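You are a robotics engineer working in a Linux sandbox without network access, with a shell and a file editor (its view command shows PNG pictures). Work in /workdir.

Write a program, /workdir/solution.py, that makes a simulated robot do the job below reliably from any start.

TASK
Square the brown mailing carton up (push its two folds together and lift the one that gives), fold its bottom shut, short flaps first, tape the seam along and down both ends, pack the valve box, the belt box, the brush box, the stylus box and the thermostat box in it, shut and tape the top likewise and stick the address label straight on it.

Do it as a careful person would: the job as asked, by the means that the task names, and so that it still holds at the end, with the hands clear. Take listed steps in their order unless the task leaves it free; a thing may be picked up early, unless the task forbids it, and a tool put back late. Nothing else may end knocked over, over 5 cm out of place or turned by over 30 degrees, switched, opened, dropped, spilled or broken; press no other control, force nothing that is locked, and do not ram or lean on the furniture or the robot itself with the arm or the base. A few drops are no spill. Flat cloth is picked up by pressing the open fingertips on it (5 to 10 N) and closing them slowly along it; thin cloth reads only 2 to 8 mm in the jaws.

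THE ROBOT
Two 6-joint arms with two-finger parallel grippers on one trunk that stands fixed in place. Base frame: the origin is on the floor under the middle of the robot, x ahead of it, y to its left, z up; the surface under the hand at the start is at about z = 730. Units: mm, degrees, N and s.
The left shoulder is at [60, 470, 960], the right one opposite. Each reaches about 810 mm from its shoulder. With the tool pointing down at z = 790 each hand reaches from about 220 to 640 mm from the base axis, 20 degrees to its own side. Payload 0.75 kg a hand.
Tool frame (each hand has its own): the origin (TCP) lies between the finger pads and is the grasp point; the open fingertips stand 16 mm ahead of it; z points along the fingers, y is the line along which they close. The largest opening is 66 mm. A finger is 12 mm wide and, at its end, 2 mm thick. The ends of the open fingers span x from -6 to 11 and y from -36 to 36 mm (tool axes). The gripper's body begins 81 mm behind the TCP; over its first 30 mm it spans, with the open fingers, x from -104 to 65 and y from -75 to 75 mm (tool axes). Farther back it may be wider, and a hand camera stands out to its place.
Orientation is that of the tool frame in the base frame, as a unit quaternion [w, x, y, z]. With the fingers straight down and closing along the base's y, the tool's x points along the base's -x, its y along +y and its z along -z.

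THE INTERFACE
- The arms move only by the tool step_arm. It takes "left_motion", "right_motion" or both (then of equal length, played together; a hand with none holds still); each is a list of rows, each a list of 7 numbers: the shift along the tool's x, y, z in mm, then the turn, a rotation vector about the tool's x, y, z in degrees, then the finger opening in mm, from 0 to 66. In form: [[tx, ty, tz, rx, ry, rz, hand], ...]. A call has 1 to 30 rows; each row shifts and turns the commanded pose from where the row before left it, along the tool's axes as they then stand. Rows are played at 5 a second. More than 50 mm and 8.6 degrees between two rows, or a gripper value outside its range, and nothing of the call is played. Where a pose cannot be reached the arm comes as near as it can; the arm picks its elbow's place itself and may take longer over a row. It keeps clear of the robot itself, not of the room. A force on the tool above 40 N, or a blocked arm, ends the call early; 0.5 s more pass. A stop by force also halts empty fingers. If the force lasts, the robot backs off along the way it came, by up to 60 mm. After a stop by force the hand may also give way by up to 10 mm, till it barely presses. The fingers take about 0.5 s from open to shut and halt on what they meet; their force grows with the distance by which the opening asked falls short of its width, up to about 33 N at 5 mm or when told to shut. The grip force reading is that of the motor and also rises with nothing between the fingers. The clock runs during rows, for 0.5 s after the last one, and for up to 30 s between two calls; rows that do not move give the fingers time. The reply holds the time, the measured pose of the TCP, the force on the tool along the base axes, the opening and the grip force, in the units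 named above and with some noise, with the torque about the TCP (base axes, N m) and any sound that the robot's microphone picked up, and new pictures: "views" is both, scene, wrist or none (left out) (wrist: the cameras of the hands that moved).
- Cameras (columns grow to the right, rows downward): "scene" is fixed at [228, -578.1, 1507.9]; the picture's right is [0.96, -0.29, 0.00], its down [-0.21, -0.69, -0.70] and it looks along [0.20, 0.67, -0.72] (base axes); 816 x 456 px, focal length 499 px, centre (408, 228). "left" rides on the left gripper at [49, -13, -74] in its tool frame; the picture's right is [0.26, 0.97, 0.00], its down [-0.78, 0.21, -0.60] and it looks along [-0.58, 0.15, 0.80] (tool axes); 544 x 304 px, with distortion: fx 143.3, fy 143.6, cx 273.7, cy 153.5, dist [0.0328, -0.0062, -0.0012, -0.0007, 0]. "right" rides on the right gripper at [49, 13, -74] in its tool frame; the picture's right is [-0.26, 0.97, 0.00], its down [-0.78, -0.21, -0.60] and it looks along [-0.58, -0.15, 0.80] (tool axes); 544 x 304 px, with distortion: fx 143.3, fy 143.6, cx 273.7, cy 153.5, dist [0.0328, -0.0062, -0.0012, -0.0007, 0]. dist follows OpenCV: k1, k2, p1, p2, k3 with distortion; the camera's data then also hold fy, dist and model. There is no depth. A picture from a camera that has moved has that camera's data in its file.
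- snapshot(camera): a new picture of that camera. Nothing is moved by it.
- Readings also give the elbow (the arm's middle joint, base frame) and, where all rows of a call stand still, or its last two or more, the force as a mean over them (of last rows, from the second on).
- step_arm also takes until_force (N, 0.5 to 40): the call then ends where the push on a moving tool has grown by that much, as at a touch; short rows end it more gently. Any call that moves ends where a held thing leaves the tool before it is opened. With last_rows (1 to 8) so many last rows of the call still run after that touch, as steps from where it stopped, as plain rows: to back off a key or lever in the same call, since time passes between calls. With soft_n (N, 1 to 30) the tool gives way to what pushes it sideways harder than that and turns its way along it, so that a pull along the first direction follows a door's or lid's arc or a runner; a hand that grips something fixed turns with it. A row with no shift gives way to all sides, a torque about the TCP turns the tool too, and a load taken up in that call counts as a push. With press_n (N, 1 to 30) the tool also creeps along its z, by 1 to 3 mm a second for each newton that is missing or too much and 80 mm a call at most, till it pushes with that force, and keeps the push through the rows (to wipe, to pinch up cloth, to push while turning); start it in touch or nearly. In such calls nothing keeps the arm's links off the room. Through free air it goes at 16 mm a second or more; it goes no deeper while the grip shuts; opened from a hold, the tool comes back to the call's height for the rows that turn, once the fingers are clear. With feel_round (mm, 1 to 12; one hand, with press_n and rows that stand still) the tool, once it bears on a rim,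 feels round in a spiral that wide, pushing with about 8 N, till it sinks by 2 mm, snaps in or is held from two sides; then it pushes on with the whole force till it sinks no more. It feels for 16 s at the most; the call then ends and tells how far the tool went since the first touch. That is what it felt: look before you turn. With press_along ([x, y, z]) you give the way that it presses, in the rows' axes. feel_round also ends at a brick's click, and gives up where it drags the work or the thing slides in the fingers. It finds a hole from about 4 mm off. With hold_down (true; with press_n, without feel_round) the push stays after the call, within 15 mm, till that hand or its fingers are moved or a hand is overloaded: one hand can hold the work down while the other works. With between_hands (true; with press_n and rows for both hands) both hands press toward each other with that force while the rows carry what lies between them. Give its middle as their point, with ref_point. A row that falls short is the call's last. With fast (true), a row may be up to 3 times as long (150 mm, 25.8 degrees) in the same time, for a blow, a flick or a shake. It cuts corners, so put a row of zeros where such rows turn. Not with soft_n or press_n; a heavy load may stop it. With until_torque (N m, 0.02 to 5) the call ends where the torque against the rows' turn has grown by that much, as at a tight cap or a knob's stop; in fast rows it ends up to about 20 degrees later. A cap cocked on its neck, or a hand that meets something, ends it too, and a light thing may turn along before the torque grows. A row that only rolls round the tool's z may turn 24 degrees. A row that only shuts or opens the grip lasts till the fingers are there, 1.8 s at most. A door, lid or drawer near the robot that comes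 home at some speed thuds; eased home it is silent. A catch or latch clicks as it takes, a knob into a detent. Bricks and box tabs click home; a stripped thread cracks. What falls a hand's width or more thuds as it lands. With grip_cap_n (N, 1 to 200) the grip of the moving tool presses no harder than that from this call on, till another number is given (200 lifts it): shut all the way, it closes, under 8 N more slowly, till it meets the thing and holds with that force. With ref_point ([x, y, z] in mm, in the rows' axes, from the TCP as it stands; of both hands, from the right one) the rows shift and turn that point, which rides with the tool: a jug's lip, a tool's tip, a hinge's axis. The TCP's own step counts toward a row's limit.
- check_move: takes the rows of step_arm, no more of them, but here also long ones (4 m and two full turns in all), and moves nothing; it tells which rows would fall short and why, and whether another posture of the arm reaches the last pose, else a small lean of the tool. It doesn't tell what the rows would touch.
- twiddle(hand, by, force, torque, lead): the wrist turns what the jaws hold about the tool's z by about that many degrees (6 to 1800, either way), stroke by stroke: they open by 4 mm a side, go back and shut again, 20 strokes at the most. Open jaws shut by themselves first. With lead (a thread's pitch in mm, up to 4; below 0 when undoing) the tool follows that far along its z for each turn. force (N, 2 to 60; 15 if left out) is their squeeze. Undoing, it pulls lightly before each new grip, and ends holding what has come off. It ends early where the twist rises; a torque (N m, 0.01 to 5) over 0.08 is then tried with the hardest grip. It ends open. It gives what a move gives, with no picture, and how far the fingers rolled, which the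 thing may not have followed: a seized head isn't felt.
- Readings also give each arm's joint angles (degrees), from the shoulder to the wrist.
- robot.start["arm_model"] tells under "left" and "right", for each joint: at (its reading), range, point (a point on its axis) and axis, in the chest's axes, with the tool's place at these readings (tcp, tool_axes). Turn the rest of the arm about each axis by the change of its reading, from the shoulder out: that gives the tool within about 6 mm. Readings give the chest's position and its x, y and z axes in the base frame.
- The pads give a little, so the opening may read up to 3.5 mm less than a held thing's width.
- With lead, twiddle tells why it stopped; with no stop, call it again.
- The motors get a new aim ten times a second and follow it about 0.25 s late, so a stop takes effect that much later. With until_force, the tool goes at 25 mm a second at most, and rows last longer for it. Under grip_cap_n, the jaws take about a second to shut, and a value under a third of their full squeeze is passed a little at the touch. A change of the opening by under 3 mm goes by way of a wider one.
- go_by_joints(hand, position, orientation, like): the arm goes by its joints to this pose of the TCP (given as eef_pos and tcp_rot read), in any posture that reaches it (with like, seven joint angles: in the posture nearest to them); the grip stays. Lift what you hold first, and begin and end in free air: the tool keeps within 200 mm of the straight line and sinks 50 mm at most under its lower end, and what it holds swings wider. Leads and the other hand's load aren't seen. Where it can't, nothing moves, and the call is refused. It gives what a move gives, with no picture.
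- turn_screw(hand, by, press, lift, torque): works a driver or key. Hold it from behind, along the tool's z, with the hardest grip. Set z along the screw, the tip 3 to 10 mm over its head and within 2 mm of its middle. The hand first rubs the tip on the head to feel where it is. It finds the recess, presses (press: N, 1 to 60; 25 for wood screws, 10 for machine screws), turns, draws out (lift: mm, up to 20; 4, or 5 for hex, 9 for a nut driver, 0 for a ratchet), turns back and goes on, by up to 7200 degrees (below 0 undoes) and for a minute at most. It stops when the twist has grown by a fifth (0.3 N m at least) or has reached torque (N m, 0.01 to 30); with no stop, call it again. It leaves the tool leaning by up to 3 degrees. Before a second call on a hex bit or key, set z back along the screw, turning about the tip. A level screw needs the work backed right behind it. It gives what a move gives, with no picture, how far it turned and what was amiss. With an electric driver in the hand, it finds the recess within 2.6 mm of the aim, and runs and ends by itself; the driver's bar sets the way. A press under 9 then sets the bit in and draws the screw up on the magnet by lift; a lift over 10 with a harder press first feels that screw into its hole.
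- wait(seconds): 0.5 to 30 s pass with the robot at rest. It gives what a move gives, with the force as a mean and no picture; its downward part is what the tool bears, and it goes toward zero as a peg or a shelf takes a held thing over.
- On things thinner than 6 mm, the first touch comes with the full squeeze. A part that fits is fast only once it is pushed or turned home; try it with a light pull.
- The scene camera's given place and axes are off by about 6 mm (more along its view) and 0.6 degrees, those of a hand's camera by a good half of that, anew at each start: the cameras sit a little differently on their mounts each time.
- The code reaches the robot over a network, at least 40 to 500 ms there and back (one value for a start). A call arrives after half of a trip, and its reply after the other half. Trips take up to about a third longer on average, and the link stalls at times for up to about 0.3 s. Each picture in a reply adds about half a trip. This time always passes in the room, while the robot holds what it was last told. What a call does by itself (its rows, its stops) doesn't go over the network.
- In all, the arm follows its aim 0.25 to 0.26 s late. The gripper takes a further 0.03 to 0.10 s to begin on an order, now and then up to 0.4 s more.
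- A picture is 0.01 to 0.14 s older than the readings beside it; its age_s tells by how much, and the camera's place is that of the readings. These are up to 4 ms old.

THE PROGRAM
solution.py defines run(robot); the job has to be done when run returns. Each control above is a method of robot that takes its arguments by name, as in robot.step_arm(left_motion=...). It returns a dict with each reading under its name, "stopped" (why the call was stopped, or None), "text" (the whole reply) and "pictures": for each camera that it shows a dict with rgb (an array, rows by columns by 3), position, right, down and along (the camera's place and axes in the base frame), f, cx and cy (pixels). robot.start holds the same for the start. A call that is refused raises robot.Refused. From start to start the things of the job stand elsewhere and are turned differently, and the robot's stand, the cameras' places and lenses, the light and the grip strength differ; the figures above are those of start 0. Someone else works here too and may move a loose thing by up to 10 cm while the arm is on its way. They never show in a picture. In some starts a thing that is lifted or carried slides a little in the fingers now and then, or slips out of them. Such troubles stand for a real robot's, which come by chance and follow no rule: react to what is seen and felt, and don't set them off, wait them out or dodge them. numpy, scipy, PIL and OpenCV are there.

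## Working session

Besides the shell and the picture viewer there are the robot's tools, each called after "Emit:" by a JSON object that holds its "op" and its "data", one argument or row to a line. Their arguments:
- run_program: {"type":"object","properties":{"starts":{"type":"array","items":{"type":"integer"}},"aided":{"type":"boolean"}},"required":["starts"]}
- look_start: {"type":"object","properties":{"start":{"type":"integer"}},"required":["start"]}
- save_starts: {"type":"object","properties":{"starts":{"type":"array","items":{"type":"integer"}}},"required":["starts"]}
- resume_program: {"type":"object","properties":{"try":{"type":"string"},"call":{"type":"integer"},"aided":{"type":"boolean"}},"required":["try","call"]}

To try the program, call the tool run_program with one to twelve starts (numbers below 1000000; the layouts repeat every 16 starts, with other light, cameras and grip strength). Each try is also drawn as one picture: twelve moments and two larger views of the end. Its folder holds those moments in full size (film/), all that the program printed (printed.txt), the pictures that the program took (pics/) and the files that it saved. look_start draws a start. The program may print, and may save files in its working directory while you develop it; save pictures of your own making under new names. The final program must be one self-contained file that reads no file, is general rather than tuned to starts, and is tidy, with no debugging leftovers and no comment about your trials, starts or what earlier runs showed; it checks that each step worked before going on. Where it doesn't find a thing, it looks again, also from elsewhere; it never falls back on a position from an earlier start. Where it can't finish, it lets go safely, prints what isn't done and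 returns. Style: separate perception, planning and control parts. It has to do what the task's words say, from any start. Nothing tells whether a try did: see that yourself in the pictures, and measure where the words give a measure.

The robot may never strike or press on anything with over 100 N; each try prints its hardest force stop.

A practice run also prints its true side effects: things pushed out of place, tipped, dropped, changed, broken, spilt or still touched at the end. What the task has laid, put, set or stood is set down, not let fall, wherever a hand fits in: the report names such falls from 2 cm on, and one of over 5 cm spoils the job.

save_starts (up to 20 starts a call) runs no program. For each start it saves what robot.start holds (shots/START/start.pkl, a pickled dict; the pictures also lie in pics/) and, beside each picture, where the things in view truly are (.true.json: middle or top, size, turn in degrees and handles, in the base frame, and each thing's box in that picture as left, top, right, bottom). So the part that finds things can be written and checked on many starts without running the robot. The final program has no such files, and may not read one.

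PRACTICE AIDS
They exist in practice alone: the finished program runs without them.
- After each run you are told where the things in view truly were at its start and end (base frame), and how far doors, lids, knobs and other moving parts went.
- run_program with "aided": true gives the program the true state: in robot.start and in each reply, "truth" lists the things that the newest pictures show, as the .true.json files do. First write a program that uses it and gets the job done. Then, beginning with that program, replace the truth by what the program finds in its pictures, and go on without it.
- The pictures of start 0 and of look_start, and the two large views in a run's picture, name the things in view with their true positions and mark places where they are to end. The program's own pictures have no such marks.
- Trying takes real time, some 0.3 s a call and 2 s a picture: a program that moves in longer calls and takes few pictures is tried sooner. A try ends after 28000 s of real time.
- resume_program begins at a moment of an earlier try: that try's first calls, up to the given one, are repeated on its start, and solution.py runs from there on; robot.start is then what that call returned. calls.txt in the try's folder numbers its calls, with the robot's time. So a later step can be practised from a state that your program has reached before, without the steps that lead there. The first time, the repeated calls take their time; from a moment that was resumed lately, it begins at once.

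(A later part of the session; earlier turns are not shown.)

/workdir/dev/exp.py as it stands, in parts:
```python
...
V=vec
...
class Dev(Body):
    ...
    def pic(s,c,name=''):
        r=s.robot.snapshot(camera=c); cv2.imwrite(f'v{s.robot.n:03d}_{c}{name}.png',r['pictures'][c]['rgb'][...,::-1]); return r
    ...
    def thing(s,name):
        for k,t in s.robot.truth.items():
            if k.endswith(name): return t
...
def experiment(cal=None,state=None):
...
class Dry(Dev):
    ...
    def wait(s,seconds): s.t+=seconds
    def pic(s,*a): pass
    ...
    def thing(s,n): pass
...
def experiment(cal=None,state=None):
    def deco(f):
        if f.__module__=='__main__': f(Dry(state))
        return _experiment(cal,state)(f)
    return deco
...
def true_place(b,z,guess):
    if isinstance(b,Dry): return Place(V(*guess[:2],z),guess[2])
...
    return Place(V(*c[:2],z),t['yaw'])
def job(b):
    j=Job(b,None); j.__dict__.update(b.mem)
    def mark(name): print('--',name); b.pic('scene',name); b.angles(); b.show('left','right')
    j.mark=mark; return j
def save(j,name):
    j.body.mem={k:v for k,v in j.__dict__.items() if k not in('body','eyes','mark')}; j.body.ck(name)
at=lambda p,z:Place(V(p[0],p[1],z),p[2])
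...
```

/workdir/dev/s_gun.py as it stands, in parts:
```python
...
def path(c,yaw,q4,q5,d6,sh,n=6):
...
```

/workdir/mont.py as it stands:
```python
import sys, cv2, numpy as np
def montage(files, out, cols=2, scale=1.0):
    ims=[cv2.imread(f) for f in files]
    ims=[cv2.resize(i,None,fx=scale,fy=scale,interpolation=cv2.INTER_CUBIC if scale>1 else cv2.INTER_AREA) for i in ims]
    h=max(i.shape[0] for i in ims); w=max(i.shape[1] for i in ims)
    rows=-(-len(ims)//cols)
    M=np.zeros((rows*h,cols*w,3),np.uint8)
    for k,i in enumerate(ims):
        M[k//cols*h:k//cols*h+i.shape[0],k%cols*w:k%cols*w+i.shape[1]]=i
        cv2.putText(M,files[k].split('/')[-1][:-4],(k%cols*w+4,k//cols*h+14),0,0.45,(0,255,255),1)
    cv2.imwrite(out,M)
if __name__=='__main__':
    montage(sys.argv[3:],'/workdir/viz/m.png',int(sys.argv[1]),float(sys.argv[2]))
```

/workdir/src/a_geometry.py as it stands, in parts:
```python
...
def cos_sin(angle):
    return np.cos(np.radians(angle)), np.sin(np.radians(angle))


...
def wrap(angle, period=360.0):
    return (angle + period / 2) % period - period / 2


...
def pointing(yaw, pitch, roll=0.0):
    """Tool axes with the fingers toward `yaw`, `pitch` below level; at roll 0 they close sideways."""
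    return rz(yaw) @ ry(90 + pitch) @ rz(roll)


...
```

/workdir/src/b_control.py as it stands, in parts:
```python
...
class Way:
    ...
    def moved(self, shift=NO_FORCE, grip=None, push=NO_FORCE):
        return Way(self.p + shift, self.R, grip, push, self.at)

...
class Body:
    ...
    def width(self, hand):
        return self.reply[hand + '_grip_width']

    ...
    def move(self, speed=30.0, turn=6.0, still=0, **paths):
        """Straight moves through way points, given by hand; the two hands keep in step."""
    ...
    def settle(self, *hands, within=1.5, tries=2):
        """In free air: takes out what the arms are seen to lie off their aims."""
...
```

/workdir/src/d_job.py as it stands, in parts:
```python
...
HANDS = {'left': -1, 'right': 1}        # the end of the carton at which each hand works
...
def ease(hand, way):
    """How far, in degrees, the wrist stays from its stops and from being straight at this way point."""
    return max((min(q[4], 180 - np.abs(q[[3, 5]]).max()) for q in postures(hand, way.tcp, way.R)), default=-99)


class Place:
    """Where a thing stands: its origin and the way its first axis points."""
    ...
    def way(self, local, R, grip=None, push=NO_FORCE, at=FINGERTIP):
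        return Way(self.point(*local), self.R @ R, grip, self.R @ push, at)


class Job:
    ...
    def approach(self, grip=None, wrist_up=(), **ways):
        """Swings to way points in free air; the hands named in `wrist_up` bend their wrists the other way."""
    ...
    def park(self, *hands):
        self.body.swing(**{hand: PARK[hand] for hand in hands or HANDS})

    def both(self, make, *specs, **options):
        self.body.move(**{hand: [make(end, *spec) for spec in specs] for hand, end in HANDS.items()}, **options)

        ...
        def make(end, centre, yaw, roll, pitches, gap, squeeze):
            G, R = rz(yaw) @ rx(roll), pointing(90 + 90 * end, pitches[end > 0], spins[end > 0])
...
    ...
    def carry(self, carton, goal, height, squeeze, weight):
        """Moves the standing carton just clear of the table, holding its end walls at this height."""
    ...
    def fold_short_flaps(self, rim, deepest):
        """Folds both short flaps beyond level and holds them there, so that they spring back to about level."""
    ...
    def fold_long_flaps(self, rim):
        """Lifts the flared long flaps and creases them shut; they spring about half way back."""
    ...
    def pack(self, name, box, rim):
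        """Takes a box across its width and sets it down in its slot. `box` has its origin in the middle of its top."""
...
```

```bash
cd /workdir; cat src/d_job.py
```

```text
# ======================================================================================
# Planning: the steps of the job, as way points in the frames of the things
# ======================================================================================

HANDS = {'left': -1, 'right': 1}        # the end of the carton at which each hand works
PARK = {'left': vec(-20, -25, 95, 0, 80, 0), 'right': vec(-15, -25, 95, 0, 80, 0)}

BOXES = {'valve': (104, 38, 38), 'belt': (84, 55, 24), 'brush': (66, 42, 28), 'stylus': (50, 36, 22), 'thermostat': (46, 46, 32)}
# Where each box goes in the carton (u, v), how far along it the fingers hold it, and the pitch that fits the hand in.
SLOTS = {'valve': (-50, 36, 20, 96), 'belt': (54, 32, 18, 98), 'brush': (-60, -36, 16, 101),
         'stylus': (64, -36, 12, 105), 'thermostat': (5, -36, 0, 79)}

GUN_TO_TOOL = pointing(0, 90, 180)
GUN_GRIP, GUN_ROLLER, GUN_RIM, GUN_MASS = vec(-44, -17.5, -7), vec(141, -48, 0), vec(141, -48, -29), vec(25, 0, 0)


def on_gun(point):
    """A point of the held tape gun, in the tool's frame."""
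    return GUN_TO_TOOL.T @ (point - GUN_GRIP)


def ease(hand, way):
    """How far, in degrees, the wrist stays from its stops and from being straight at this way point."""
    return max((min(q[4], 180 - np.abs(q[[3, 5]]).max()) for q in postures(hand, way.tcp, way.R)), default=-99)


class Place:
    """Where a thing stands: its origin and the way its first axis points."""

    def __init__(self, origin, yaw):
        self.origin, self.yaw, self.R = np.asarray(origin, float), yaw, rz(yaw)

    def point(self, *local):
        return self.origin + self.R @ vec(*local)

    def way(self, local, R, grip=None, push=NO_FORCE, at=FINGERTIP):
        return Way(self.point(*local), self.R @ R, grip, self.R @ push, at)


class Job:
    def __init__(self, body, eyes):
        self.body, self.eyes = body, eyes

    def approach(self, grip=None, wrist_up=(), **ways):
        """Swings to way points in free air; the hands named in `wrist_up` bend their wrists the other way."""
        goals = {}
        for hand, way in ways.items():
            found = [q for q in postures(hand, way.tcp, way.R) if (q[4] < 0) == (hand in wrist_up)]
            if not found:
                raise Trouble(f'the {hand} hand cannot reach {way.p.round()}')
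            goals[hand] = found[0]
        self.body.swing(grip, **goals)

    def park(self, *hands):
        self.body.swing(**{hand: PARK[hand] for hand in hands or HANDS})

    def both(self, make, *specs, **options):
        self.body.move(**{hand: [make(end, *spec) for spec in specs] for hand, end in HANDS.items()}, **options)

    def enter(self, make, *spec, wrist_up=()):
        ways = {hand: make(end, *spec) for hand, end in HANDS.items()}
        self.approach(ways['left'].grip, wrist_up, **ways)

    # ---- carrying the carton between both hands ----

    @staticmethod
    def clasp(spot, grip, spins, lift=0.2):
        """Way points of both hands' open fingertips on a spot of the end walls."""
        def make(end, centre, yaw, roll, pitches, gap, squeeze):
            G, R = rz(yaw) @ rx(roll), pointing(90 + 90 * end, pitches[end > 0], spins[end > 0])
            return Way(centre + G @ (spot + end * (113.5 + gap) * X), G @ R,
                       grip, -end * squeeze * G[:, 0] + lift / 2 * squeeze * Z, FINGERTIP)
        return make

    def stand_on_head(self, tube, goal):
        """Lifts the lying tube by its end walls and stands it on its top flaps."""
        hands = self.clasp(vec(0, -23, 5), 40, (0, 0))
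        start, end = tube.origin + 83.5 * Z, goal.origin + 131.5 * Z
        middle = vec(*(start + end)[:2] / 2, 905)
        low, level = (20, 25), (0, 0)
        self.enter(hands, start + 130 * Z, tube.yaw, 0, low, 45, 0, wrist_up=['left'])
        self.both(hands, (start, tube.yaw, 0, low, 25, 0))
        self.body.settle('left', 'right', within=3)
        self.both(hands, (start, tube.yaw, 0, low, 0, 0), (start, tube.yaw, 0, low, 0, 7), speed=6)
        self.both(hands, (start + 50 * Z, tube.yaw, 0, low, 0, 7), (middle, (tube.yaw + goal.yaw) / 2, -45, (0, 0), 0, 7),
                  (end + 30 * Z, goal.yaw, -90, level, 0, 7), speed=15, turn=5)
        self.both(hands, (end - 2 * Z, goal.yaw, -90, level, 0, 7), speed=5)
        self.both(hands, (end - 2 * Z, goal.yaw, -90, level, 0, 0), (end, goal.yaw, -90, level, 25, 0), speed=8)
        self.both(hands, (end + 130 * Z, goal.yaw, -90, level, 35, 0))
        self.park()

    def turn_over(self, carton, goal):
        """Lifts the carton off its top flaps and sets it down on its taped bottom."""
        hands = self.clasp(vec(0, 0, -10), 60, (0, 180))
        start, end = carton.origin + 131.5 * Z, goal.origin + 52.5 * Z
        middle = vec(*(start + end)[:2] / 2, 950)
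        low, level, steep = (15, 35), (0, 0), (-48, -42)
        self.enter(hands, start + 80 * Z, carton.yaw, 0, (5, 30), 30, 0, wrist_up=['left'])
        self.both(hands, (start, carton.yaw, 0, low, 22, 0))
        self.body.settle('left', 'right', within=3)
        self.both(hands, (start, carton.yaw, 0, low, 0, 0), (start, carton.yaw, 0, low, 0, 7), speed=6)
        self.both(hands, (start + 30 * Z, carton.yaw, 0, (10, 30), 0, 7), (middle, goal.yaw, 0, level, 0, 7),
                  (middle, goal.yaw, 90, level, 0, 7), (middle, goal.yaw, 180, level, 0, 7),
                  (end + 25 * Z, goal.yaw, 180, steep, 0, 7), speed=15, turn=5)
        self.both(hands, (end - 2 * Z, goal.yaw, 180, steep, 0, 7), speed=5)
        self.both(hands, (end - 2 * Z, goal.yaw, 180, steep, 0, 0), (end, goal.yaw, 180, steep, 30, 0), speed=8)
        self.both(hands, (end + 150 * Z, goal.yaw, 180, steep, 45, 0))
        self.park()

    def carry(self, carton, goal, height, squeeze, weight):
        """Moves the standing carton just clear of the table, holding its end walls at this height."""
        hands = self.clasp(np.zeros(3), 60, (0, 0), weight / squeeze)
        start, end, pitches = carton.origin + height * Z, goal.origin + height * Z, (22, 48)
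        self.enter(hands, start + 120 * Z, carton.yaw, 0, (10, 48), 35, 0, wrist_up=['left'])
        self.both(hands, (start, carton.yaw, 0, pitches, 22, 0))
        self.body.settle('left', 'right', within=3)
        self.both(hands, (start, carton.yaw, 0, pitches, 0, 0), (start, carton.yaw, 0, pitches, 0, squeeze), speed=6)
        self.both(hands, (start + 12 * Z, carton.yaw, 0, pitches, 0, squeeze), (end + 12 * Z, goal.yaw, 0, pitches, 0, squeeze),
                  speed=10, turn=3)
        self.both(hands, (end - 2 * Z, goal.yaw, 0, pitches, 0, squeeze), speed=5)
        self.both(hands, (end - 2 * Z, goal.yaw, 0, pitches, 0, 0), (end, goal.yaw, 0, pitches, 22, 0), speed=8)
        self.both(hands, (end + 100 * Z, goal.yaw, 0, (10, 48), 30, 0))
        self.park()

    # ---- flaps; `rim` has its origin in the middle of the opening, level with the long flaps' hinges ----

    def flare_long_flaps(self, rim):
        """Bends both long flaps outward, which makes room for the hands between them."""
        def finger(end, v, z, push=NO_FORCE):
            return rim.way((-15, -end * v, z), pointing(90 + 90 * end, 58, 90 + 90 * end), 0, push)

        def on_flap(end, angle, push):
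            c, s = cos_sin(angle)
            return finger(end, 81.5 + 58 * s - 4 * c, 58 * c + 4 * s, push * vec(0, -end * c, -s))

        self.enter(finger, 58, 105)
        self.both(finger, (58, 58), speed=20)
        self.both(on_flap, (0, 0), (25, 1), (50, 1.5), (75, 2), (95, 2), speed=10)
        self.body.wait(3)
        self.mark('flared')
        self.both(on_flap, (70, 0), (40, 0), speed=15)
        self.both(finger, (100, 100))

    def fold_short_flaps(self, rim, deepest):
        """Folds both short flaps beyond level and holds them there, so that they spring back to about level."""
        def finger(end, u, z, pitch, push=NO_FORCE):
            return rim.way((end * u, 0, z), rx(12 * (end > 0)) @ pointing(90 + 90 * end, pitch, 90 + 90 * end), 30, push)

        def on_flap(end, angle, push):
            c, s = cos_sin(angle)
            return finger(end, 111.5 - 50 * s + 5 * c, -3.5 + 50 * c + 5 * s, np.interp(angle, (0, 90, 140), (60, 68, 76)),
                          -push * vec(end * c, 0, s))

        self.enter(finger, 140, 100, 60)
        self.both(finger, (135, 50, 60), speed=20)
        self.body.settle('left', 'right', within=3)
        self.both(on_flap, (0, 0), (30, 1.5), (60, 2.5), (90, 3), (115, 3.5), (deepest, 4), speed=9)
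        self.body.wait(9)
        self.mark('short')
        self.both(on_flap, (90, 0), (55, 0), speed=15)
        self.both(finger, (100, 90, 60))

    def fold_long_flaps(self, rim):
        """Lifts the flared long flaps and creases them shut; they spring about half way back."""
        def finger(end, v, z, push=NO_FORCE):
            return rim.way((-10, -end * v, z), pointing(85 + 85 * end, 50, 90 + 90 * end), 0, push)

        def on_flap(end, angle, push):
            c, s = cos_sin(angle)
            v, z = (87 - 81 * s, 81 * c - 27) if angle < 0 else (81.5 - 48 * s + 5 * c, 48 * c + 5 * s)
            return finger(end, v, z, push * vec(0, end * c, -s))

        self.enter(finger, 175, 80)
        self.both(finger, (175, 8), speed=20)
        self.both(on_flap, (-65, 0), (-45, 0), (-20, 1), (0, 1.5), (30, 2), (60, 2.5), (90, 3), (100, 6), speed=11)
        self.body.wait(8)
        self.mark('long')
        self.both(on_flap, (70, 0), (30, 0), speed=15)
        self.both(finger, (90, 90))

    def hold_shut(self, rim):
        """The left hand presses both long flaps down, a finger on either side of the seam."""
        def astride(z, push=0.0):
            return rim.way((-50, 0, z), pointing(-15, 60), 66, -push * Z)

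        self.approach(66, left=astride(100))
        self.body.settle('left')
        self.body.move(left=[astride(60), astride(8, 5), astride(6, 12)], speed=10)

    # ---- the boxes ----

    def pack(self, name, box, rim):
        """Takes a box across its width and sets it down in its slot. `box` has its origin in the middle of its top."""
        body, size, (u, v, along, pitch) = self.body, BOXES[name], SLOTS[name]
        held, depth, clear = pointing(0, pitch), min(size[2] - 9, 18), min(size[1] + 22, 66)
        turns = (0, 90, 180, 270) if size[0] == size[1] else (0, 180)
        grasp = max((Place(box.origin, box.yaw + turn).way((along, 0, -depth), held) for turn in turns),
                    key=lambda way: min(ease('left', way), ease('left', way.moved(110 * Z))))
        self.approach(clear, left=grasp.moved(110 * Z))
        body.move(left=grasp.moved(45 * Z))
        body.settle('left')
        body.move(left=grasp, speed=12)
        body.move(left=grasp.moved(grip=0), still=2)
        print(name, body.width('left'))
        body.arms['left'].load = (0.1, np.zeros(3))
        body.move(left=grasp.moved(vec(0, 0, 955 - grasp.p[2])))
        slot, turn = Place(vec(*rim.point(u, v, 0)[:2], 730 + 11), rim.yaw), rx(8 * np.sign(v)) @ rz(180 * (u > 20))

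        def over(height):
            return slot.way(turn @ vec(along, 0, size[2] - depth) + height * Z, turn @ held)

        self.approach(left=over(195))
        body.move(left=over(150))
        body.settle('left')
        body.move(left=over(30), speed=20)
        self.mark(name)
        body.move(left=over(0), speed=8)
        body.arms['left'].load = (0.0, np.zeros(3))
        body.move(left=over(0).moved(grip=min(size[1] + 10, 66)), still=2)
        body.move(left=over(190), speed=25)

    # ---- the tape gun ----

    @staticmethod
    def tipping(gun, q):
        """Steps that raise the gun's handle while its roller rests on the table, which spares the grip its weight."""
        steps, start = [], q
        for share in np.arange(1, 15) / 14:
            q = vec(*q[:3], start[3] + 55 * share, start[4] + (88 - start[4]) * share, start[5])
            for _ in range(8):
                points, axes, tcp, R = chain('right', q)
                rim = tcp + R @ on_gun(GUN_RIM)
                miss = gun.point(*GUN_RIM) - 25 * share * X + 12 * np.hypot(*R[2, :2]) * Z - rim
                q[:3] += np.degrees(np.linalg.solve(np.cross(axes[:3], rim - points[:3]).T, miss))
            steps.append((q, Way(*forward('right', q))))
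        return steps

    def take_gun(self, gun):
        body, arm = self.body, self.body.arms['right']
        grasp = gun.way(GUN_GRIP, GUN_TO_TOOL, at=np.zeros(3))
        self.approach(45, right=grasp.moved(110 * Z))
        body.move(right=grasp.moved(50 * Z))
        body.settle('right')
        body.move(right=grasp, speed=12)
        body.move(right=grasp.moved(grip=0), still=2)
        arm.load = (0.3, np.zeros(3))
        self.gun_path = [(arm.q, grasp)] + self.tipping(gun, arm.q)
        body.play({'right': self.gun_path[1:]})
        arm.load = (0.45, on_gun(GUN_MASS))
        body.move(right=body.aim('right').moved(25 * Z), speed=8)
        body.move(right=body.aim('right').moved(110 * Z), speed=25)
        self.gun_aloft = arm.q
        body.swing(right=vec(0, -25, 105, arm.q[3], 0, arm.q[5]))
        body.swing(right=vec(0, -25, 105, 0, -10, 0))

    def put_gun_back(self):
        body, arm = self.body, self.body.arms['right']
        body.swing(right=vec(0, -25, 105, 0, -10, 0))
        body.swing(right=vec(0, -25, 105, self.gun_aloft[3], 0, self.gun_aloft[5]))
        body.swing(right=self.gun_aloft)
        body.move(right=self.gun_path[-1][1].moved(20 * Z), speed=25)
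        body.move(right=self.gun_path[-1][1], speed=5)
        arm.load = (0.3, np.zeros(3))
        body.play({'right': self.gun_path[::-1]})
        arm.load = (0.0, np.zeros(3))
        body.move(right=body.aim('right').moved(grip=45), still=2)
        body.move(right=body.aim('right').moved(110 * Z), speed=20)
        self.park('right')

    def tape(self, rim):
        """One strip up the right wall, along the seam and down the left wall, while the left hand holds the carton."""
        body = self.body

        def roller(u, z, lean, along=0.0, down=0.0):
            c, s = cos_sin(lean)
            R = np.array([[s, c, 0], [0, 0, 1], [-c, s, 0]]) * vec(1, 1, -1)
            return rim.way((u, 0, z + 1.5), R @ GUN_TO_TOOL, push=vec(along, 0, -down), at=on_gun(GUN_ROLLER))

        def aside(z, push=0.0):
            return rim.way((-35, 58, z), pointing(-45, 45), 0, -push * Z)

        ready = roller(190, 50, -12)
        body.swing(right=inverse('right', ready.tcp, ready.R, body.arms['right'].q))
        body.move(right=roller(148, -52, -15))
        body.settle('right')
        body.move(right=roller(126, -52, -15, -3.5), speed=5)
        body.move(right=roller(126, 2, -15, -3.5), speed=8)
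        body.move(right=[roller(124, 12, -15, -2.5), roller(116, 16, -15, -1.5), roller(104, 14, -12, -1),
                         roller(92, 12, -8, -1, 4.5)], speed=4)
        body.move(right=roller(20, 12, -5, -1, 4.5), speed=8)
        body.move(left=[body.aim('left').moved(25 * Z), aside(30)], speed=15)
        body.move(left=aside(2, 10), speed=8)
        body.move(right=roller(-30, 12, 0, -0.5, 4.5), speed=8)
        body.move(right=roller(-100, 12, 35, 0, 4), speed=6, turn=4)
        self.mark('corner')
        body.move(right=[roller(-118, 12, 42, -0.5, 2.5), roller(-132, 4, 48, -0.5, 2), roller(-134, -12, 50, 0, 2.5)], speed=4, turn=4)
        body.move(right=roller(-126, -12, 50, 3, 2.5), speed=4)
        body.move(right=roller(-126, -48, 50, 3, 3), speed=6)
        self.mark('wall')
        body.move(right=roller(-126, -54, 28, 2, 2.5), speed=4, turn=3)
        body.move(right=[roller(-150, -58, 30), roller(-160, 30, 20), roller(-100, 70, 0)], speed=15)
        body.move(left=[aside(30), aside(110)])
        self.park('left')

    def mark(self, name):
        pass
```

```bash
cd /workdir; cat dev/exp.py; cat solution.py; cat dev/dry.py
```

```text
"""Development harness: loads the parts in src/ and adds logging, checkpoints and truth printing."""
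import glob, pickle, copy, os, traceback
for _f in sorted(glob.glob('/workdir/src/*.py')): exec(compile(open(_f).read(),_f,'exec'))
np.set_printoptions(precision=1, suppress=True, linewidth=200)
V=vec
CAL={0:{'left':V(1.1,.3,-.8,-2.6,1.9,-.2, 0,-.2,0,-.1,-1.1,2.2),'right':V(.4,.7,-.7,-.6,.4,-1.1, 0,.4,0,.7,.6,-1.4)},
     3:{'left':V(2.2,-.2,-.2,-5.1,1.2,-1.5, .2,.2,0,-3.5,2.3,1.2),'right':V(-1,.1,-.2,2.8,1.5,-.2, .2,0,0,-.6,.2,-2.4)}}
class Tap:
    """Counts and logs the calls."""
    def __init__(s,robot,n=0): s.robot=robot; s.n=n; s.start=robot.start; s.Refused=robot.Refused; s.log=[dict(robot.start,n=n)]; s.truth={}; s.see(robot.start)
    def see(s,r):
        s.now=r.get('truth',[])
        for t in s.now: s.truth[t['name']]=t
    def __getattr__(s,k):
        f=getattr(s.robot,k)
        def g(**kw):
            r=f(**kw); s.n+=1; s.log.append(dict(r,n=s.n,call=k,kw=kw)); s.see(r); return r
        return g
class Dev(Body):
    def __init__(s,robot,cal=None,state=None):
        Body.__init__(s,Tap(robot))
        if state:
            d=pickle.load(open(glob.glob(f'/workdir/runs/{state[0]}*/ck_{state[1]}.pkl')[0],'rb'))
            s.arms,s.robot.n,s.reply,s.mem=d['arms'],d['n'],d['reply'],d['mem']
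        else:
            s.mem={}
            for h in SIDE:
                if cal is not None: s.arms[h].offset,s.arms[h].mount=CAL[cal][h][:6],CAL[cal][h][6:]
                s.anchor(h)
    def ck(s,name):
        pickle.dump(dict(arms=s.arms,n=s.robot.n,reply={k:v for k,v in s.reply.items() if k!='pictures'},mem=s.mem),open(f'ck_{name}.pkl','wb')); print('checkpoint',name,'call',s.robot.n)
    def pic(s,c,name=''):
        r=s.robot.snapshot(camera=c); cv2.imwrite(f'v{s.robot.n:03d}_{c}{name}.png',r['pictures'][c]['rgb'][...,::-1]); return r
    def show(s,*hands,tag=''):
        o=[]
        for h in hands:
            a=s.aim(h); w=s.where(h,a.at); o+=[h[0],'p',w.p,'dp',w.p-a.p,'dR',rotvec(w.R@a.R.T).round(),'F',s.force(h).round(),'w',s.width(h)]
        print(s.robot.n,tag,*o)
    def thing(s,name):
        for k,t in s.robot.truth.items():
            if k.endswith(name): return t
    def angles(s):
        d={t['name'][21:].replace(' flap','').replace(' bottom','B').replace(' top','T').replace(' wall','W'):round(t['now'],1) for t in s.robot.now if 'now' in t}
        c=[t for t in s.robot.now if t['name'].endswith('carton')]
        print('    ',' '.join(f'{k}={d[k]:g}' for k in sorted(d,key=lambda k:k[::-1])))
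def experiment(cal=None,state=None):
    def deco(f):
        def run(robot):
            b=Dev(robot,cal,state)
            try: f(b)
            except Trouble as e: print('TROUBLE',e); print(''.join(traceback.format_tb(e.__traceback__)[1:2])); b.pic('scene')
            finally: pickle.dump(b.robot.log,open('log.pkl','wb'))
        return run
    return deco
HAND=np.array([(x,y,z) for x in(-15,15) for y in(-75,0,75) for z in(-81,-111)]+[(x,y,z) for x in(-104,-60) for y in(-21,21) for z in(-92,-128)]+[(65,y,z) for y in(-25,25) for z in(-66,-111)]+[(x,y,z) for x,y in((40,0),(-40,0),(0,40),(0,-40)) for z in(-140,-200,-235)],float)
def boxdist(P,lo,hi):
    d=np.maximum(lo-P,P-hi); return np.where(d.max(1)>0,np.linalg.norm(np.maximum(d,0),axis=1),d.max(1)).min()
class Dry(Dev):
    """Kinematics only: prints the joint angles and clearances of each move."""
    feeder=V(559,-280,0); quiet=False
    def __init__(s,state=None):
        if state: d=pickle.load(open(glob.glob(f'/workdir/runs/{state[0]}*/ck_{state[1]}.pkl')[0],'rb')); s.arms,s.mem,s.reply=d['arms'],d['mem'],d['reply']
        else:
            s.arms={h:Arm(h) for h in SIDE}; s.mem={}
            for h,a in s.arms.items(): a.q=PARK[h]; a.aim=Way(*forward(h,a.q))
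        s.robot=s; s.n=0; s.t=0
    def play(s,steps,still=0,**o):
        n=max(map(len,steps.values())); s.t+=n/5+.7; pts={}
        for h,a in s.arms.items():
            Q=[q for q,_ in steps.get(h,[(a.q,0)])]; Q+=Q[-1:]*(n-len(Q)); pts[h]=np.array([p+HAND@R.T for p,R in (forward(h,q) for q in Q)])
        gap=min(np.linalg.norm(l[:,None]-r[None],axis=2).min() for l,r in zip(pts['left'],pts['right']))
        fr=[f for f in traceback.extract_stack() if f.filename.endswith(('d_job.py','solution.py')) and f.name not in('both','enter','approach','park')][-1]
        for h,st in steps.items():
            a=s.arms[h]; Q=np.array([a.q]+[q for q,_ in st]); a.q,a.aim=st[-1]; P=pts[h].reshape(-1,3)
            c=dict(table=P[:,2].min()-730,slab=boxdist(P,V(-400,-700,0),V(170,700,833)),feeder=boxdist(P,s.feeder+V(-60,-62,0),s.feeder+V(85,62,805)),hands=gap)
            w=[f'{k}={v:.0f}' for k,v in c.items() if v<(20 if k!='hands' else 33)]
            if Q[:,2].min()<50: w+=[f'q3={Q[:,2].min():.0f}']
            if np.abs(Q[:,4]).min()<12 and traceback.extract_stack()[-2].name!='swing': w+=['q5~0']
            if np.abs(Q[:,[3,5]]).max()>165: w+=['limit']
            if np.abs(np.diff(Q,axis=0)).max()>14: w+=[f'step={np.abs(np.diff(Q,axis=0)).max():.0f}']
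            if w or not s.quiet: print(fr.name[:12],fr.lineno,h[0],len(st),a.q.round(),*w)
    def joints(s,h): return s.arms[h].q
    def wait(s,seconds): s.t+=seconds
    def pic(s,*a): pass
    def ck(s,*a): pass
    def show(s,*a,**k): pass
    def angles(s): pass
    def thing(s,n): pass
_experiment=experiment
def experiment(cal=None,state=None):
    def deco(f):
        if f.__module__=='__main__': f(Dry(state))
        return _experiment(cal,state)(f)
    return deco
def gunpose(b,C,G):
    t=b.thing('gun'); d=G.T@(V(*t['handles'][0])-V(*t['centre'])); c=G.T@(V(*t['centre'])-C)
    L=np.degrees(np.arctan2(-d[0],d[2]))-10.6; co,s=cos_sin(L)
    heard=[l for r in b.robot.log[getattr(b,'_h',0):] for l in r.get('text','').split('\n') if l.startswith('heard')]
    b._h=len(b.robot.log); print('     gun roller',V(c[0]+141*s-48*co,c[1]-1.5*d[1],c[2]-141*co-48*s),'lean',round(L,1),heard)
Dev.gunpose=gunpose; Dry.gunpose=lambda *a:None
def true_place(b,z,guess):
    if isinstance(b,Dry): return Place(V(*guess[:2],z),guess[2])
    b.pic('scene'); t=b.thing('carton'); c=V(*t['centre']); c+=heading(t['yaw']+90)*(81.5 if c[2]>830 else -81.5); print('   carton',c[:2],t['yaw'],end=''); b.angles()
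    return Place(V(*c[:2],z),t['yaw'])
def job(b):
    j=Job(b,None); j.__dict__.update(b.mem)
    def mark(name): print('--',name); b.pic('scene',name); b.angles(); b.show('left','right')
    j.mark=mark; return j
def save(j,name):
    j.body.mem={k:v for k,v in j.__dict__.items() if k not in('body','eyes','mark')}; j.body.ck(name)
at=lambda p,z:Place(V(p[0],p[1],z),p[2])
Dry.quiet=True
import sys; sys.path.insert(0,'/workdir/dev')
from exp import *
P=(370,60,-75); T=(385,-30,-57)
B=dict(valve=(498,416,777),belt=(445,312,763),brush=(391,477,767),stylus=(358,361,761),thermostat=(294,418,771))
@experiment(cal=0,state=('041','upright'))
def run(b):
    j=job(b)
    j.flare_long_flaps(true_place(b,833,P)); j.park(); save(j,'flared')
    for n in B:
        j.pack(n,Place(B[n],-32),true_place(b,833,P)); t=b.thing(n+' box'); t and print(t['centre'],t['yaw'],t['tilt']); b.pic('left')
    save(j,'packed')
import sys; sys.path.insert(0,'/workdir/dev')
from exp import *
Dry.quiet=len(sys.argv)<2
def attempt(f,*a):
    try: f(*a)
    except Trouble as e:
        print('  TROUBLE',f.__name__,e,[x.lineno for x in traceback.extract_tb(e.__traceback__) if x.name==f.__name__])
        for h,x in b.arms.items(): x.q=PARK[h]; x.aim=Way(*forward(h,x.q))
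for dx,dy,T,P in ((-50,50,(375,11,-50),(360,60,-75)),(100,0,(420,-45,-60),(410,60,-78))):
    print('=====',dx,dy); b=Dry(); b.feeder=V(559+dx,-280+dy,0); j=Job(b,None)
    at=lambda p,z:Place(V(p[0],p[1],z),p[2])
    attempt(j.stand_on_head,at((413,60,-94),730),at(P,730))
    attempt(j.flare_long_flaps,at(P,912)); attempt(j.fold_short_flaps,at(P,912),145); attempt(j.fold_long_flaps,at(P,912)); attempt(j.carry,at(P,730),at(T,730),140,7,1.4); attempt(j.hold_shut,at(T,912))
    attempt(j.take_gun,at((439+dx,-430+dy,-14),759)); attempt(j.tape,at(T,912)); attempt(j.put_gun_back)
    attempt(j.turn_over,at(T,730),at(P,730)); print(b.t)
    attempt(j.flare_long_flaps,at(P,833)); attempt(j.fold_short_flaps,at(P,833),133); attempt(j.fold_long_flaps,at(P,833)); attempt(j.carry,at(P,730),at(T,730),65,10,6); attempt(j.hold_shut,at(T,833))
    attempt(j.take_gun,at((439+dx,-430+dy,-14),759)); attempt(j.tape,at(T,833)); attempt(j.put_gun_back)
```

```bash
cd /workdir; python3 - <<'E'
import re
p='src/d_job.py'; s=open(p).read()
s=s.replace("""                    key=lambda way: min(ease('left', way), ease('left', way.moved(110 * Z))))
        self.approach(clear, left=grasp.moved(110 * Z))
""","""                    key=lambda way: min(ease('left', way), ease('left', way.moved(180 * Z))))
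        aloft = grasp.moved((955 - grasp.p[2]) * Z)
        self.approach(clear, left=aloft)
""").replace("body.move(left=grasp.moved(vec(0, 0, 955 - grasp.p[2])))","body.move(left=aloft)")
open(p,'w').write(s)
E
cat > solution.py <<'E'
import sys; sys.path.insert(0,'/workdir/dev')
from exp import *
P=(370,60,-75); T=(385,-30,-57)
B=dict(valve=(498,416,777),belt=(445,312,763),brush=(391,477,767),stylus=(358,361,761),thermostat=(294,418,771))
@experiment(cal=0,state=('042','flared'))
def run(b):
    j=job(b); j.mark=lambda n:None
    for n in B:
        r=true_place(b,833,P)
        j.pack(n,Place(B[n],-32),r); j.park('left'); b.pic('scene'); t=b.thing(n+' box'); t and print(r.R.T@(V(*t['centre'])-r.origin),wrap(t['yaw']-r.yaw,90),t['tilt'])
    save(j,'packed'); j=job(b)
    j.fold_short_flaps(true_place(b,833,P),130); j.park(); save(j,'short')
    j.fold_long_flaps(true_place(b,833,P)); j.park(); true_place(b,833,P); save(j,'long')
E
python3 solution.py
```

```text
valve 0.3
belt 0.3
brush 0.3
stylus 0.3
thermostat 0.3
-- short
-- long
```

Emit:
{"op": "resume_program", "data": {
  "try": "042_start0",
  "call": 149,
  "aided": true
}}

```text
start 0: the program ran to its end; ended at 521 s after 103 calls; force stops 1, the hardest at 40 N; side effects: order back top is still touched; order front top is still touched; picture: runs/043_start0/film.png
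truly, at the start (base frame, mm): brown mailing carton middle [394.0, 5.0, 732.0], turned -94.0 degrees; valve box middle [498.0, 416.0, 758.0], turned -32.0 degrees; brown mailing carton inside top [350.0, 8.0, 813.0], turned -94.0 degrees; belt box middle [445.0, 312.0, 751.0], turned -32.0 degrees; brush box middle [391.0, 477.0, 753.0], turned -32.0 degrees; stylus box middle [358.0, 361.0, 750.0], turned -32.0 degrees; thermostat box middle [294.0, 418.0, 755.0], turned -32.0 degrees; address label middle [545.0, -254.0, 805.0], turned -104.0 degrees; brown mailing carton left bottom flap middle [309.0, 41.0, 738.0], turned to 0.0 degrees (shut 90.0, open 0.0); brown mailing carton front bottom flap middle [303.0, 11.0, 732.0], turned to 0.0 degrees (shut 90.0, open 0.0); brown mailing carton left wall middle [396.0, 35.0, 738.0], turned to 2.0 degrees (shut 90.0, open 0.0); brown mailing carton back bottom flap middle [292.0, -149.0, 741.0], turned to 0.0 degrees (shut 90.0, open 0.0); brown mailing carton back wall middle [383.0, -155.0, 741.0], turned to 178.0 degrees (shut 90.0, open 0.0); brown mailing carton right bottom flap middle [294.0, -179.0, 735.0], turned to -0.0 degrees (shut 90.0, open 0.0); brown mailing carton left top flap middle [483.0, 29.0, 738.0], turned to 0.0 degrees (shut 90.0, open 0.0); order board middle [397.0, 401.0, 734.0], turned -122.0 degrees
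truly, at the end (base frame, mm): brown mailing carton middle [452.0, 99.0, 782.0], turned -70.0 degrees; valve box middle [387.0, 134.0, 756.0], turned -71.0 degrees; belt box middle [424.0, 34.0, 749.0], turned 109.0 degrees; brush box middle [319.0, 119.0, 751.0], turned -72.0 degrees; thermostat box middle [343.0, 59.0, 749.0], turned 21.0 degrees; address label middle [545.0, -254.0, 805.0], turned -104.0 degrees; brown mailing carton front top flap middle [445.0, 96.0, 873.0], turned to 11.4 degrees (shut 90.0, open 0.0); brown mailing carton back top flap middle [311.0, 45.0, 872.0], turned to 17.3 degrees (shut 90.0, open 0.0); brown mailing carton back wall middle [300.0, 41.0, 782.0], turned to 90.6 degrees (shut 90.0, open 0.0); brown mailing carton left top flap middle [351.0, 137.0, 837.0], turned to 79.5 degrees (shut 90.0, open 0.0); brown mailing carton right top flap middle [401.0, 3.0, 834.0], turned to 82.9 degrees (shut 90.0, open 0.0); brown mailing carton left wall middle [337.0, 175.0, 782.0], turned to 89.4 degrees (shut 90.0, open 0.0); brown mailing carton back bottom flap middle [338.0, 55.0, 732.0], turned to 90.0 degrees (shut 90.0, open 0.0); brown mailing carton front bottom flap middle [414.0, 85.0, 732.0], turned to 90.1 degrees (shut 90.0, open 0.0); brown mailing carton left bottom flap middle [351.0, 137.0, 735.0], turned to 89.8 degrees (shut 90.0, open 0.0); brown mailing carton right wall middle [415.0, -35.0, 782.0], turned to 89.4 degrees (shut 90.0, open 0.0)
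truly, parts that move: brown mailing carton left bottom flap turns from 90 (shut) to 0 (open) degrees: 0 at the start, 0 to 91.5 on the way, 89.8 at the end; brown mailing carton front bottom flap turns from 90 (shut) to 0 (open) degrees: 0 at the start, 0 to 90.2 on the way, 90.1 at the end; brown mailing carton left wall turns from 90 (shut) to 0 (open) degrees: 2 at the start, 2 to 89.4 on the way, 89.4 at the end; brown mailing carton back bottom flap turns from 90 (shut) to 0 (open) degrees: 0 at the start, 0 to 90.2 on the way, 90 at the end; brown mailing carton back wall turns from 90 (shut) to 0 (open) degrees: 178 at the start, 90.6 to 178 on the way, 90.6 at the end; brown mailing carton right bottom flap turns from 90 (shut) to 0 (open) degrees: -0 at the start, -0 to 89.9 on the way, 89.8 at the end; brown mailing carton left top flap turns from 90 (shut) to 0 (open) degrees: 0 at the start, 0 to 130.7 on the way, 79.5 at the end; brown mailing carton front top flap turns from 90 (shut) to 0 (open) degrees: -0.3 at the start, -91.1 to 11.5 on the way, 11.4 at the end
   carton [378.   59.4] -79.0     leftT=-0
valve 36.3
[-53.9  34.9 -77. ] 1.0 0
   carton [378.   59.4] -79.0     leftT=-0 leftW=87.6
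belt 52.6
[ 52.2  30.6 -84. ] 0.0 0
   carton [378.   59.4] -79.0     leftT=-0 leftW=87.6
brush 40.1
[-61.2 -34.  -82. ] -1.0 0
   carton [378.   59.4] -79.0     leftT=-0
stylus 34.2
[ 60.2 -33.1 -85. ] 0.0 0
   carton [378.   59.4] -79.0     leftT=-0 leftW=87.6
thermostat 45.2
[  3.8 -35.4 -83. ] 0.0 0
checkpoint packed call 237
   carton [377.   59.4] -79.0     leftT=-0 leftW=87.6
-- short
     rightB=89.8 frontB=90.1 backT=-51.2 leftT=130.7 rightT=137.1 frontT=-51.2 backW=92.4 rightW=87.6
244  l p [366.3 127.9 805.6] dp [ 2.6 -0.2  4.4] dR [ 0. -1. -1.] F [-0. -2.  6.] w 30.2 r p [395.1 -16.7 801.1] dp [ 4.7 -7.5 -0. ] dR [-1. -1.  0.] F [-4. -2.  4.] w 30.2
checkpoint short call 247
   carton [375.7  61.8] -80.0     leftT=78.7 leftW=87.6
TROUBLE stopped in row 21 (right hand): the force on the tool passed its limit at 40 N (the readings are from after the stop); the commanded pose is now the measured one
  File "solution.py", line 13, in run
    j.fold_long_flaps(true_place(b,833,P)); j.park(); true_place(b,833,P); save(j,'long')
    ~~~~~~~~~~~~~~~~~^^^^^^^^^^^^^^^^^^^^^
```

```bash
cd /workdir; cat last.sh; ls runs/043_start0 | head -50; ./last.sh 2 0.9 'v2[3-9]*'
```

```text
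#!/bin/bash
# last.sh cols scale [glob]: montage of the newest run's own pictures
rm -f /workdir/viz/m.png; d=$(ls -d /workdir/runs/* | tail -1); python3 /workdir/mont.py $1 $2 $d/${3:-v*.png} 2>/dev/null; echo $d
calls.txt
ck_packed.pkl
ck_short.pkl
film
film.png
log.pkl
pics
printed.txt
solution.py
v150_scene.png
v167_scene.png
v168_scene.png
v184_scene.png
v185_scene.png
v202_scene.png
v203_scene.png
v219_scene.png
v220_scene.png
v237_scene.png
v238_scene.png
v244_sceneshort.png
v248_scene.png
v252_scene.png
/workdir/runs/043_start0
```

View /workdir/viz/m.png

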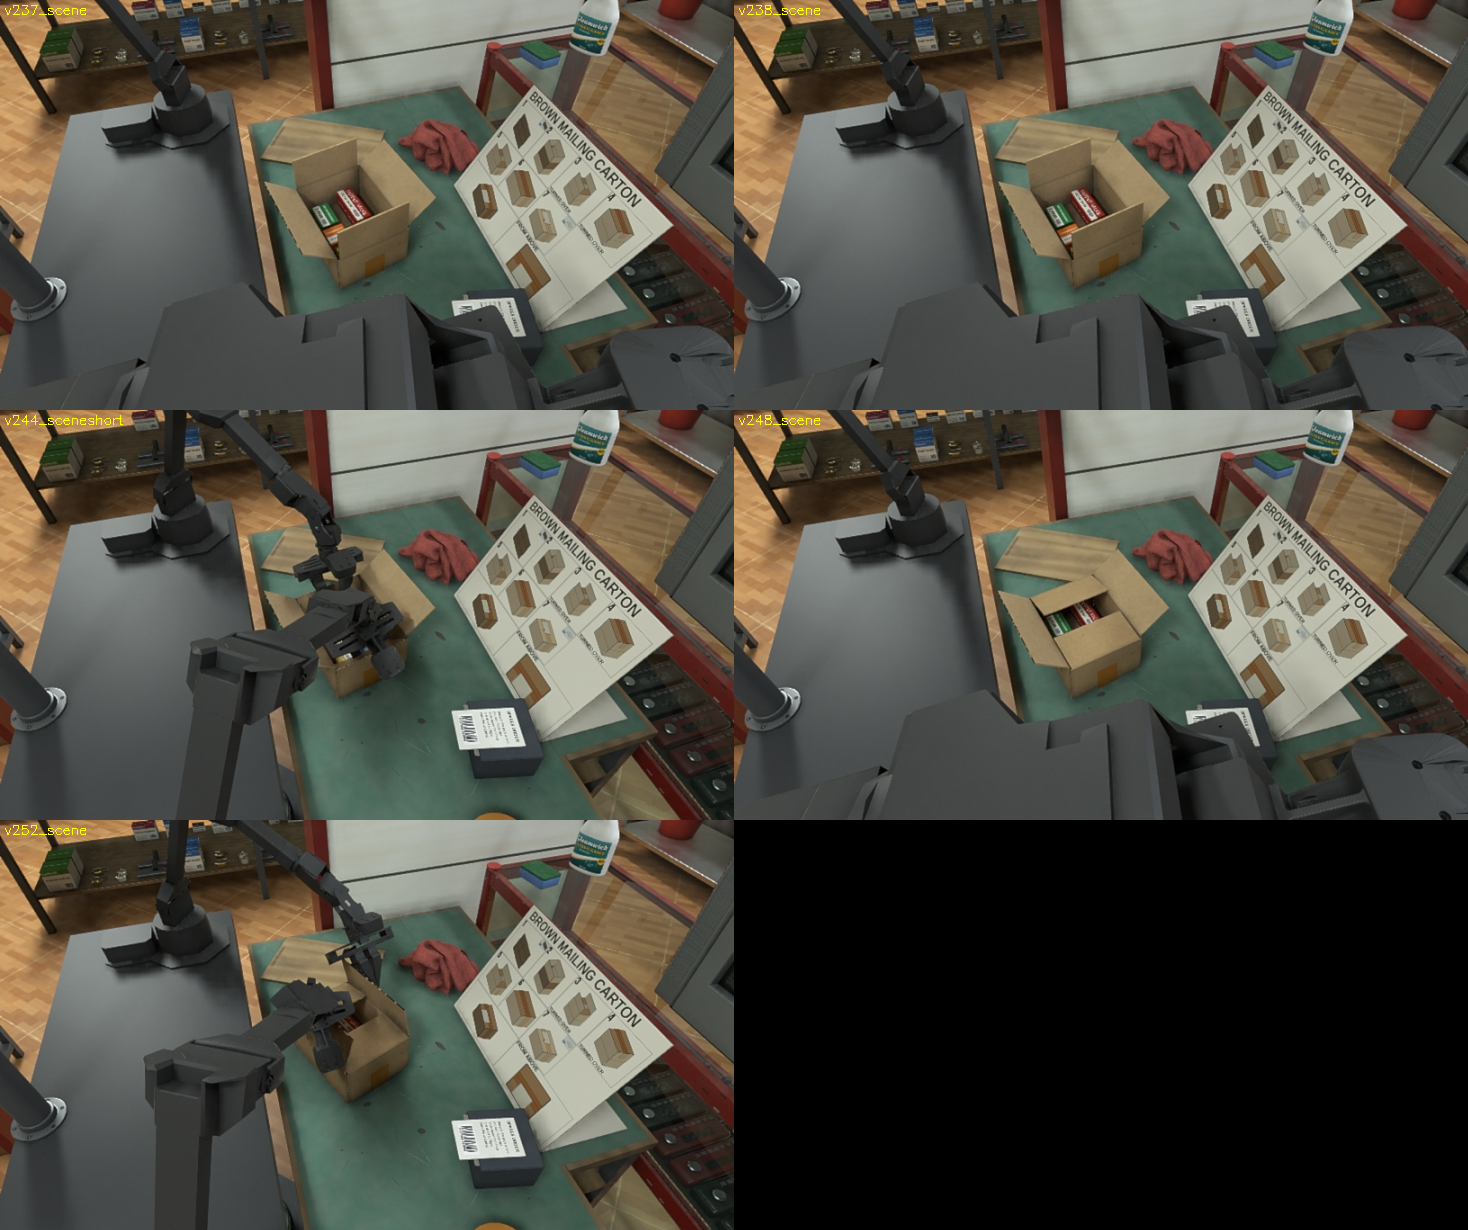

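```bash
cd /workdir; python3 - <<'E'
p='src/d_job.py'; s=open(p).read()
a=s.index("    def fold_short_flaps"); b=s.index("    def hold_shut")
new='''    def fold_short_flaps(self, rim, loaded):
        """Folds both short flaps far beyond level and holds them there, so that they spring back to about level.
        The tall boxes stop the left flap of the loaded carton early, so the left hand then stays on it."""
        def finger(end, u, z, pitch, push=NO_FORCE):
            return rim.way((end * u, 0, z), rx(12 * (end > 0)) @ pointing(90 + 90 * end, pitch, 90 + 90 * end), 30, push)

        def on_flap(end, angle, push):
            angle = min(angle, 130) if loaded and end < 0 else angle
            c, s = cos_sin(angle)
            return finger(end, 111.5 - 50 * s + 5 * c, -3.5 + 50 * c + 5 * s, np.interp(angle, (0, 90, 140), (60, 68, 76)),
                          -push * vec(end * c, 0, s))

        self.enter(finger, 140, 100, 60)
        self.both(finger, (135, 50, 60), speed=20)
        self.body.settle('left', 'right', within=3)
        self.both(on_flap, (0, 0), (30, 1.5), (60, 2.5), (90, 3), (115, 3.5), (145, 4), speed=9)
        self.body.wait(9)
        self.mark('short')
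        if loaded:
            stay = finger(-1, 55, -8, 68).moved(35 * rim.R[:, 1], grip=0)
            self.body.move(left=[stay] * 3, right=[on_flap(1, 90, 0), on_flap(1, 55, 0), finger(1, 100, 90, 60)], speed=15)
        else:
            self.both(on_flap, (90, 0), (55, 0), speed=15)
            self.both(finger, (100, 90, 60))

    def fold_long_flaps(self, rim, loaded):
        """Lifts the flared long flaps and creases them shut; they spring about half way back.
        The light empty carton takes both at once; on the loaded one the hands take turns."""
        def finger(end, v, z, push=NO_FORCE):
            return rim.way((-10 + 20 * loaded * (end > 0), -end * v, z), pointing(85 + 85 * end, 50, 90 + 90 * end), 0, push)

        def on_flap(end, angle, push):
            c, s = cos_sin(angle)
            v, z = (87 - 81 * s, 81 * c - 27) if angle < 0 else (81.5 - 48 * s + 5 * c, 48 * c + 5 * s)
            return finger(end, v, z, push * vec(0, end * c, -s))

        for hands in (['right'], ['left']) if loaded else (HANDS,):
            if hands == ['left']:
                self.body.move(left=self.body.aim('left').moved(110 * Z))
            self.enter(finger, 175, 80, hands=hands)
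            self.both(finger, (175, 8), hands=hands, speed=20)
            self.both(on_flap, (-65, 0), (-45, 0), (-20, 1), (0, 1.5), (30, 2), (60, 2.5), (90, 3), (100, 6), hands=hands, speed=11)
            self.mark('long')
        self.body.wait(8)
        self.both(on_flap, (70, 0), (30, 0), speed=15)
        self.both(finger, (90, 90))

'''
s=s[:a]+new+s[b:]
s=s.replace('''    def both(self, make, *specs, **options):
        self.body.move(**{hand: [make(end, *spec) for spec in specs] for hand, end in HANDS.items()}, **options)

    def enter(self, make, *spec, wrist_up=()):
        ways = {hand: make(end, *spec) for hand, end in HANDS.items()}
        self.approach(ways['left'].grip, wrist_up, **ways)
''','''    def both(self, make, *specs, hands=HANDS, **options):
        self.body.move(**{hand: [make(HANDS[hand], *spec) for spec in specs] for hand in hands}, **options)

    def enter(self, make, *spec, hands=HANDS, wrist_up=()):
        self.approach(make(1, *spec).grip, wrist_up, **{hand: make(HANDS[hand], *spec) for hand in hands})
''')
s=s.replace("        print(name, body.width('left'))\n","")
s=s.replace("pitches = carton.origin + height * Z, goal.origin + height * Z, (22, 48)","pitches = carton.origin + height * Z, goal.origin + height * Z, (22 if height > 100 else 32, 48)")
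open(p,'w').write(s)
E
cat > solution.py <<'E'
import sys; sys.path.insert(0,'/workdir/dev')
from exp import *
P=(370,60,-75); T=(385,-30,-57)
@experiment(cal=0,state=('043','packed'))
def run(b):
    j=job(b)
    r=true_place(b,833,P)
    j.fold_short_flaps(r,True)
    j.fold_long_flaps(r,True); j.park(); r=true_place(b,730,P); save(j,'long')
    j.carry(r,at(T,730),65,10,6); true_place(b,833,T); save(j,'carried')
E
python3 solution.py
```

```text
-- short
-- long
-- long
carry 119 r 3 [  26.   48.   74.   45.   71. -118.] feeder=18
carry 120 r 6 [  23.   49.   73.   44.   73. -119.] feeder=8
```

```bash
cd /workdir; sed -i 's/65,10,6)/78,10,6)/' solution.py; python3 solution.py
```

```text
-- short
-- long
-- long
```

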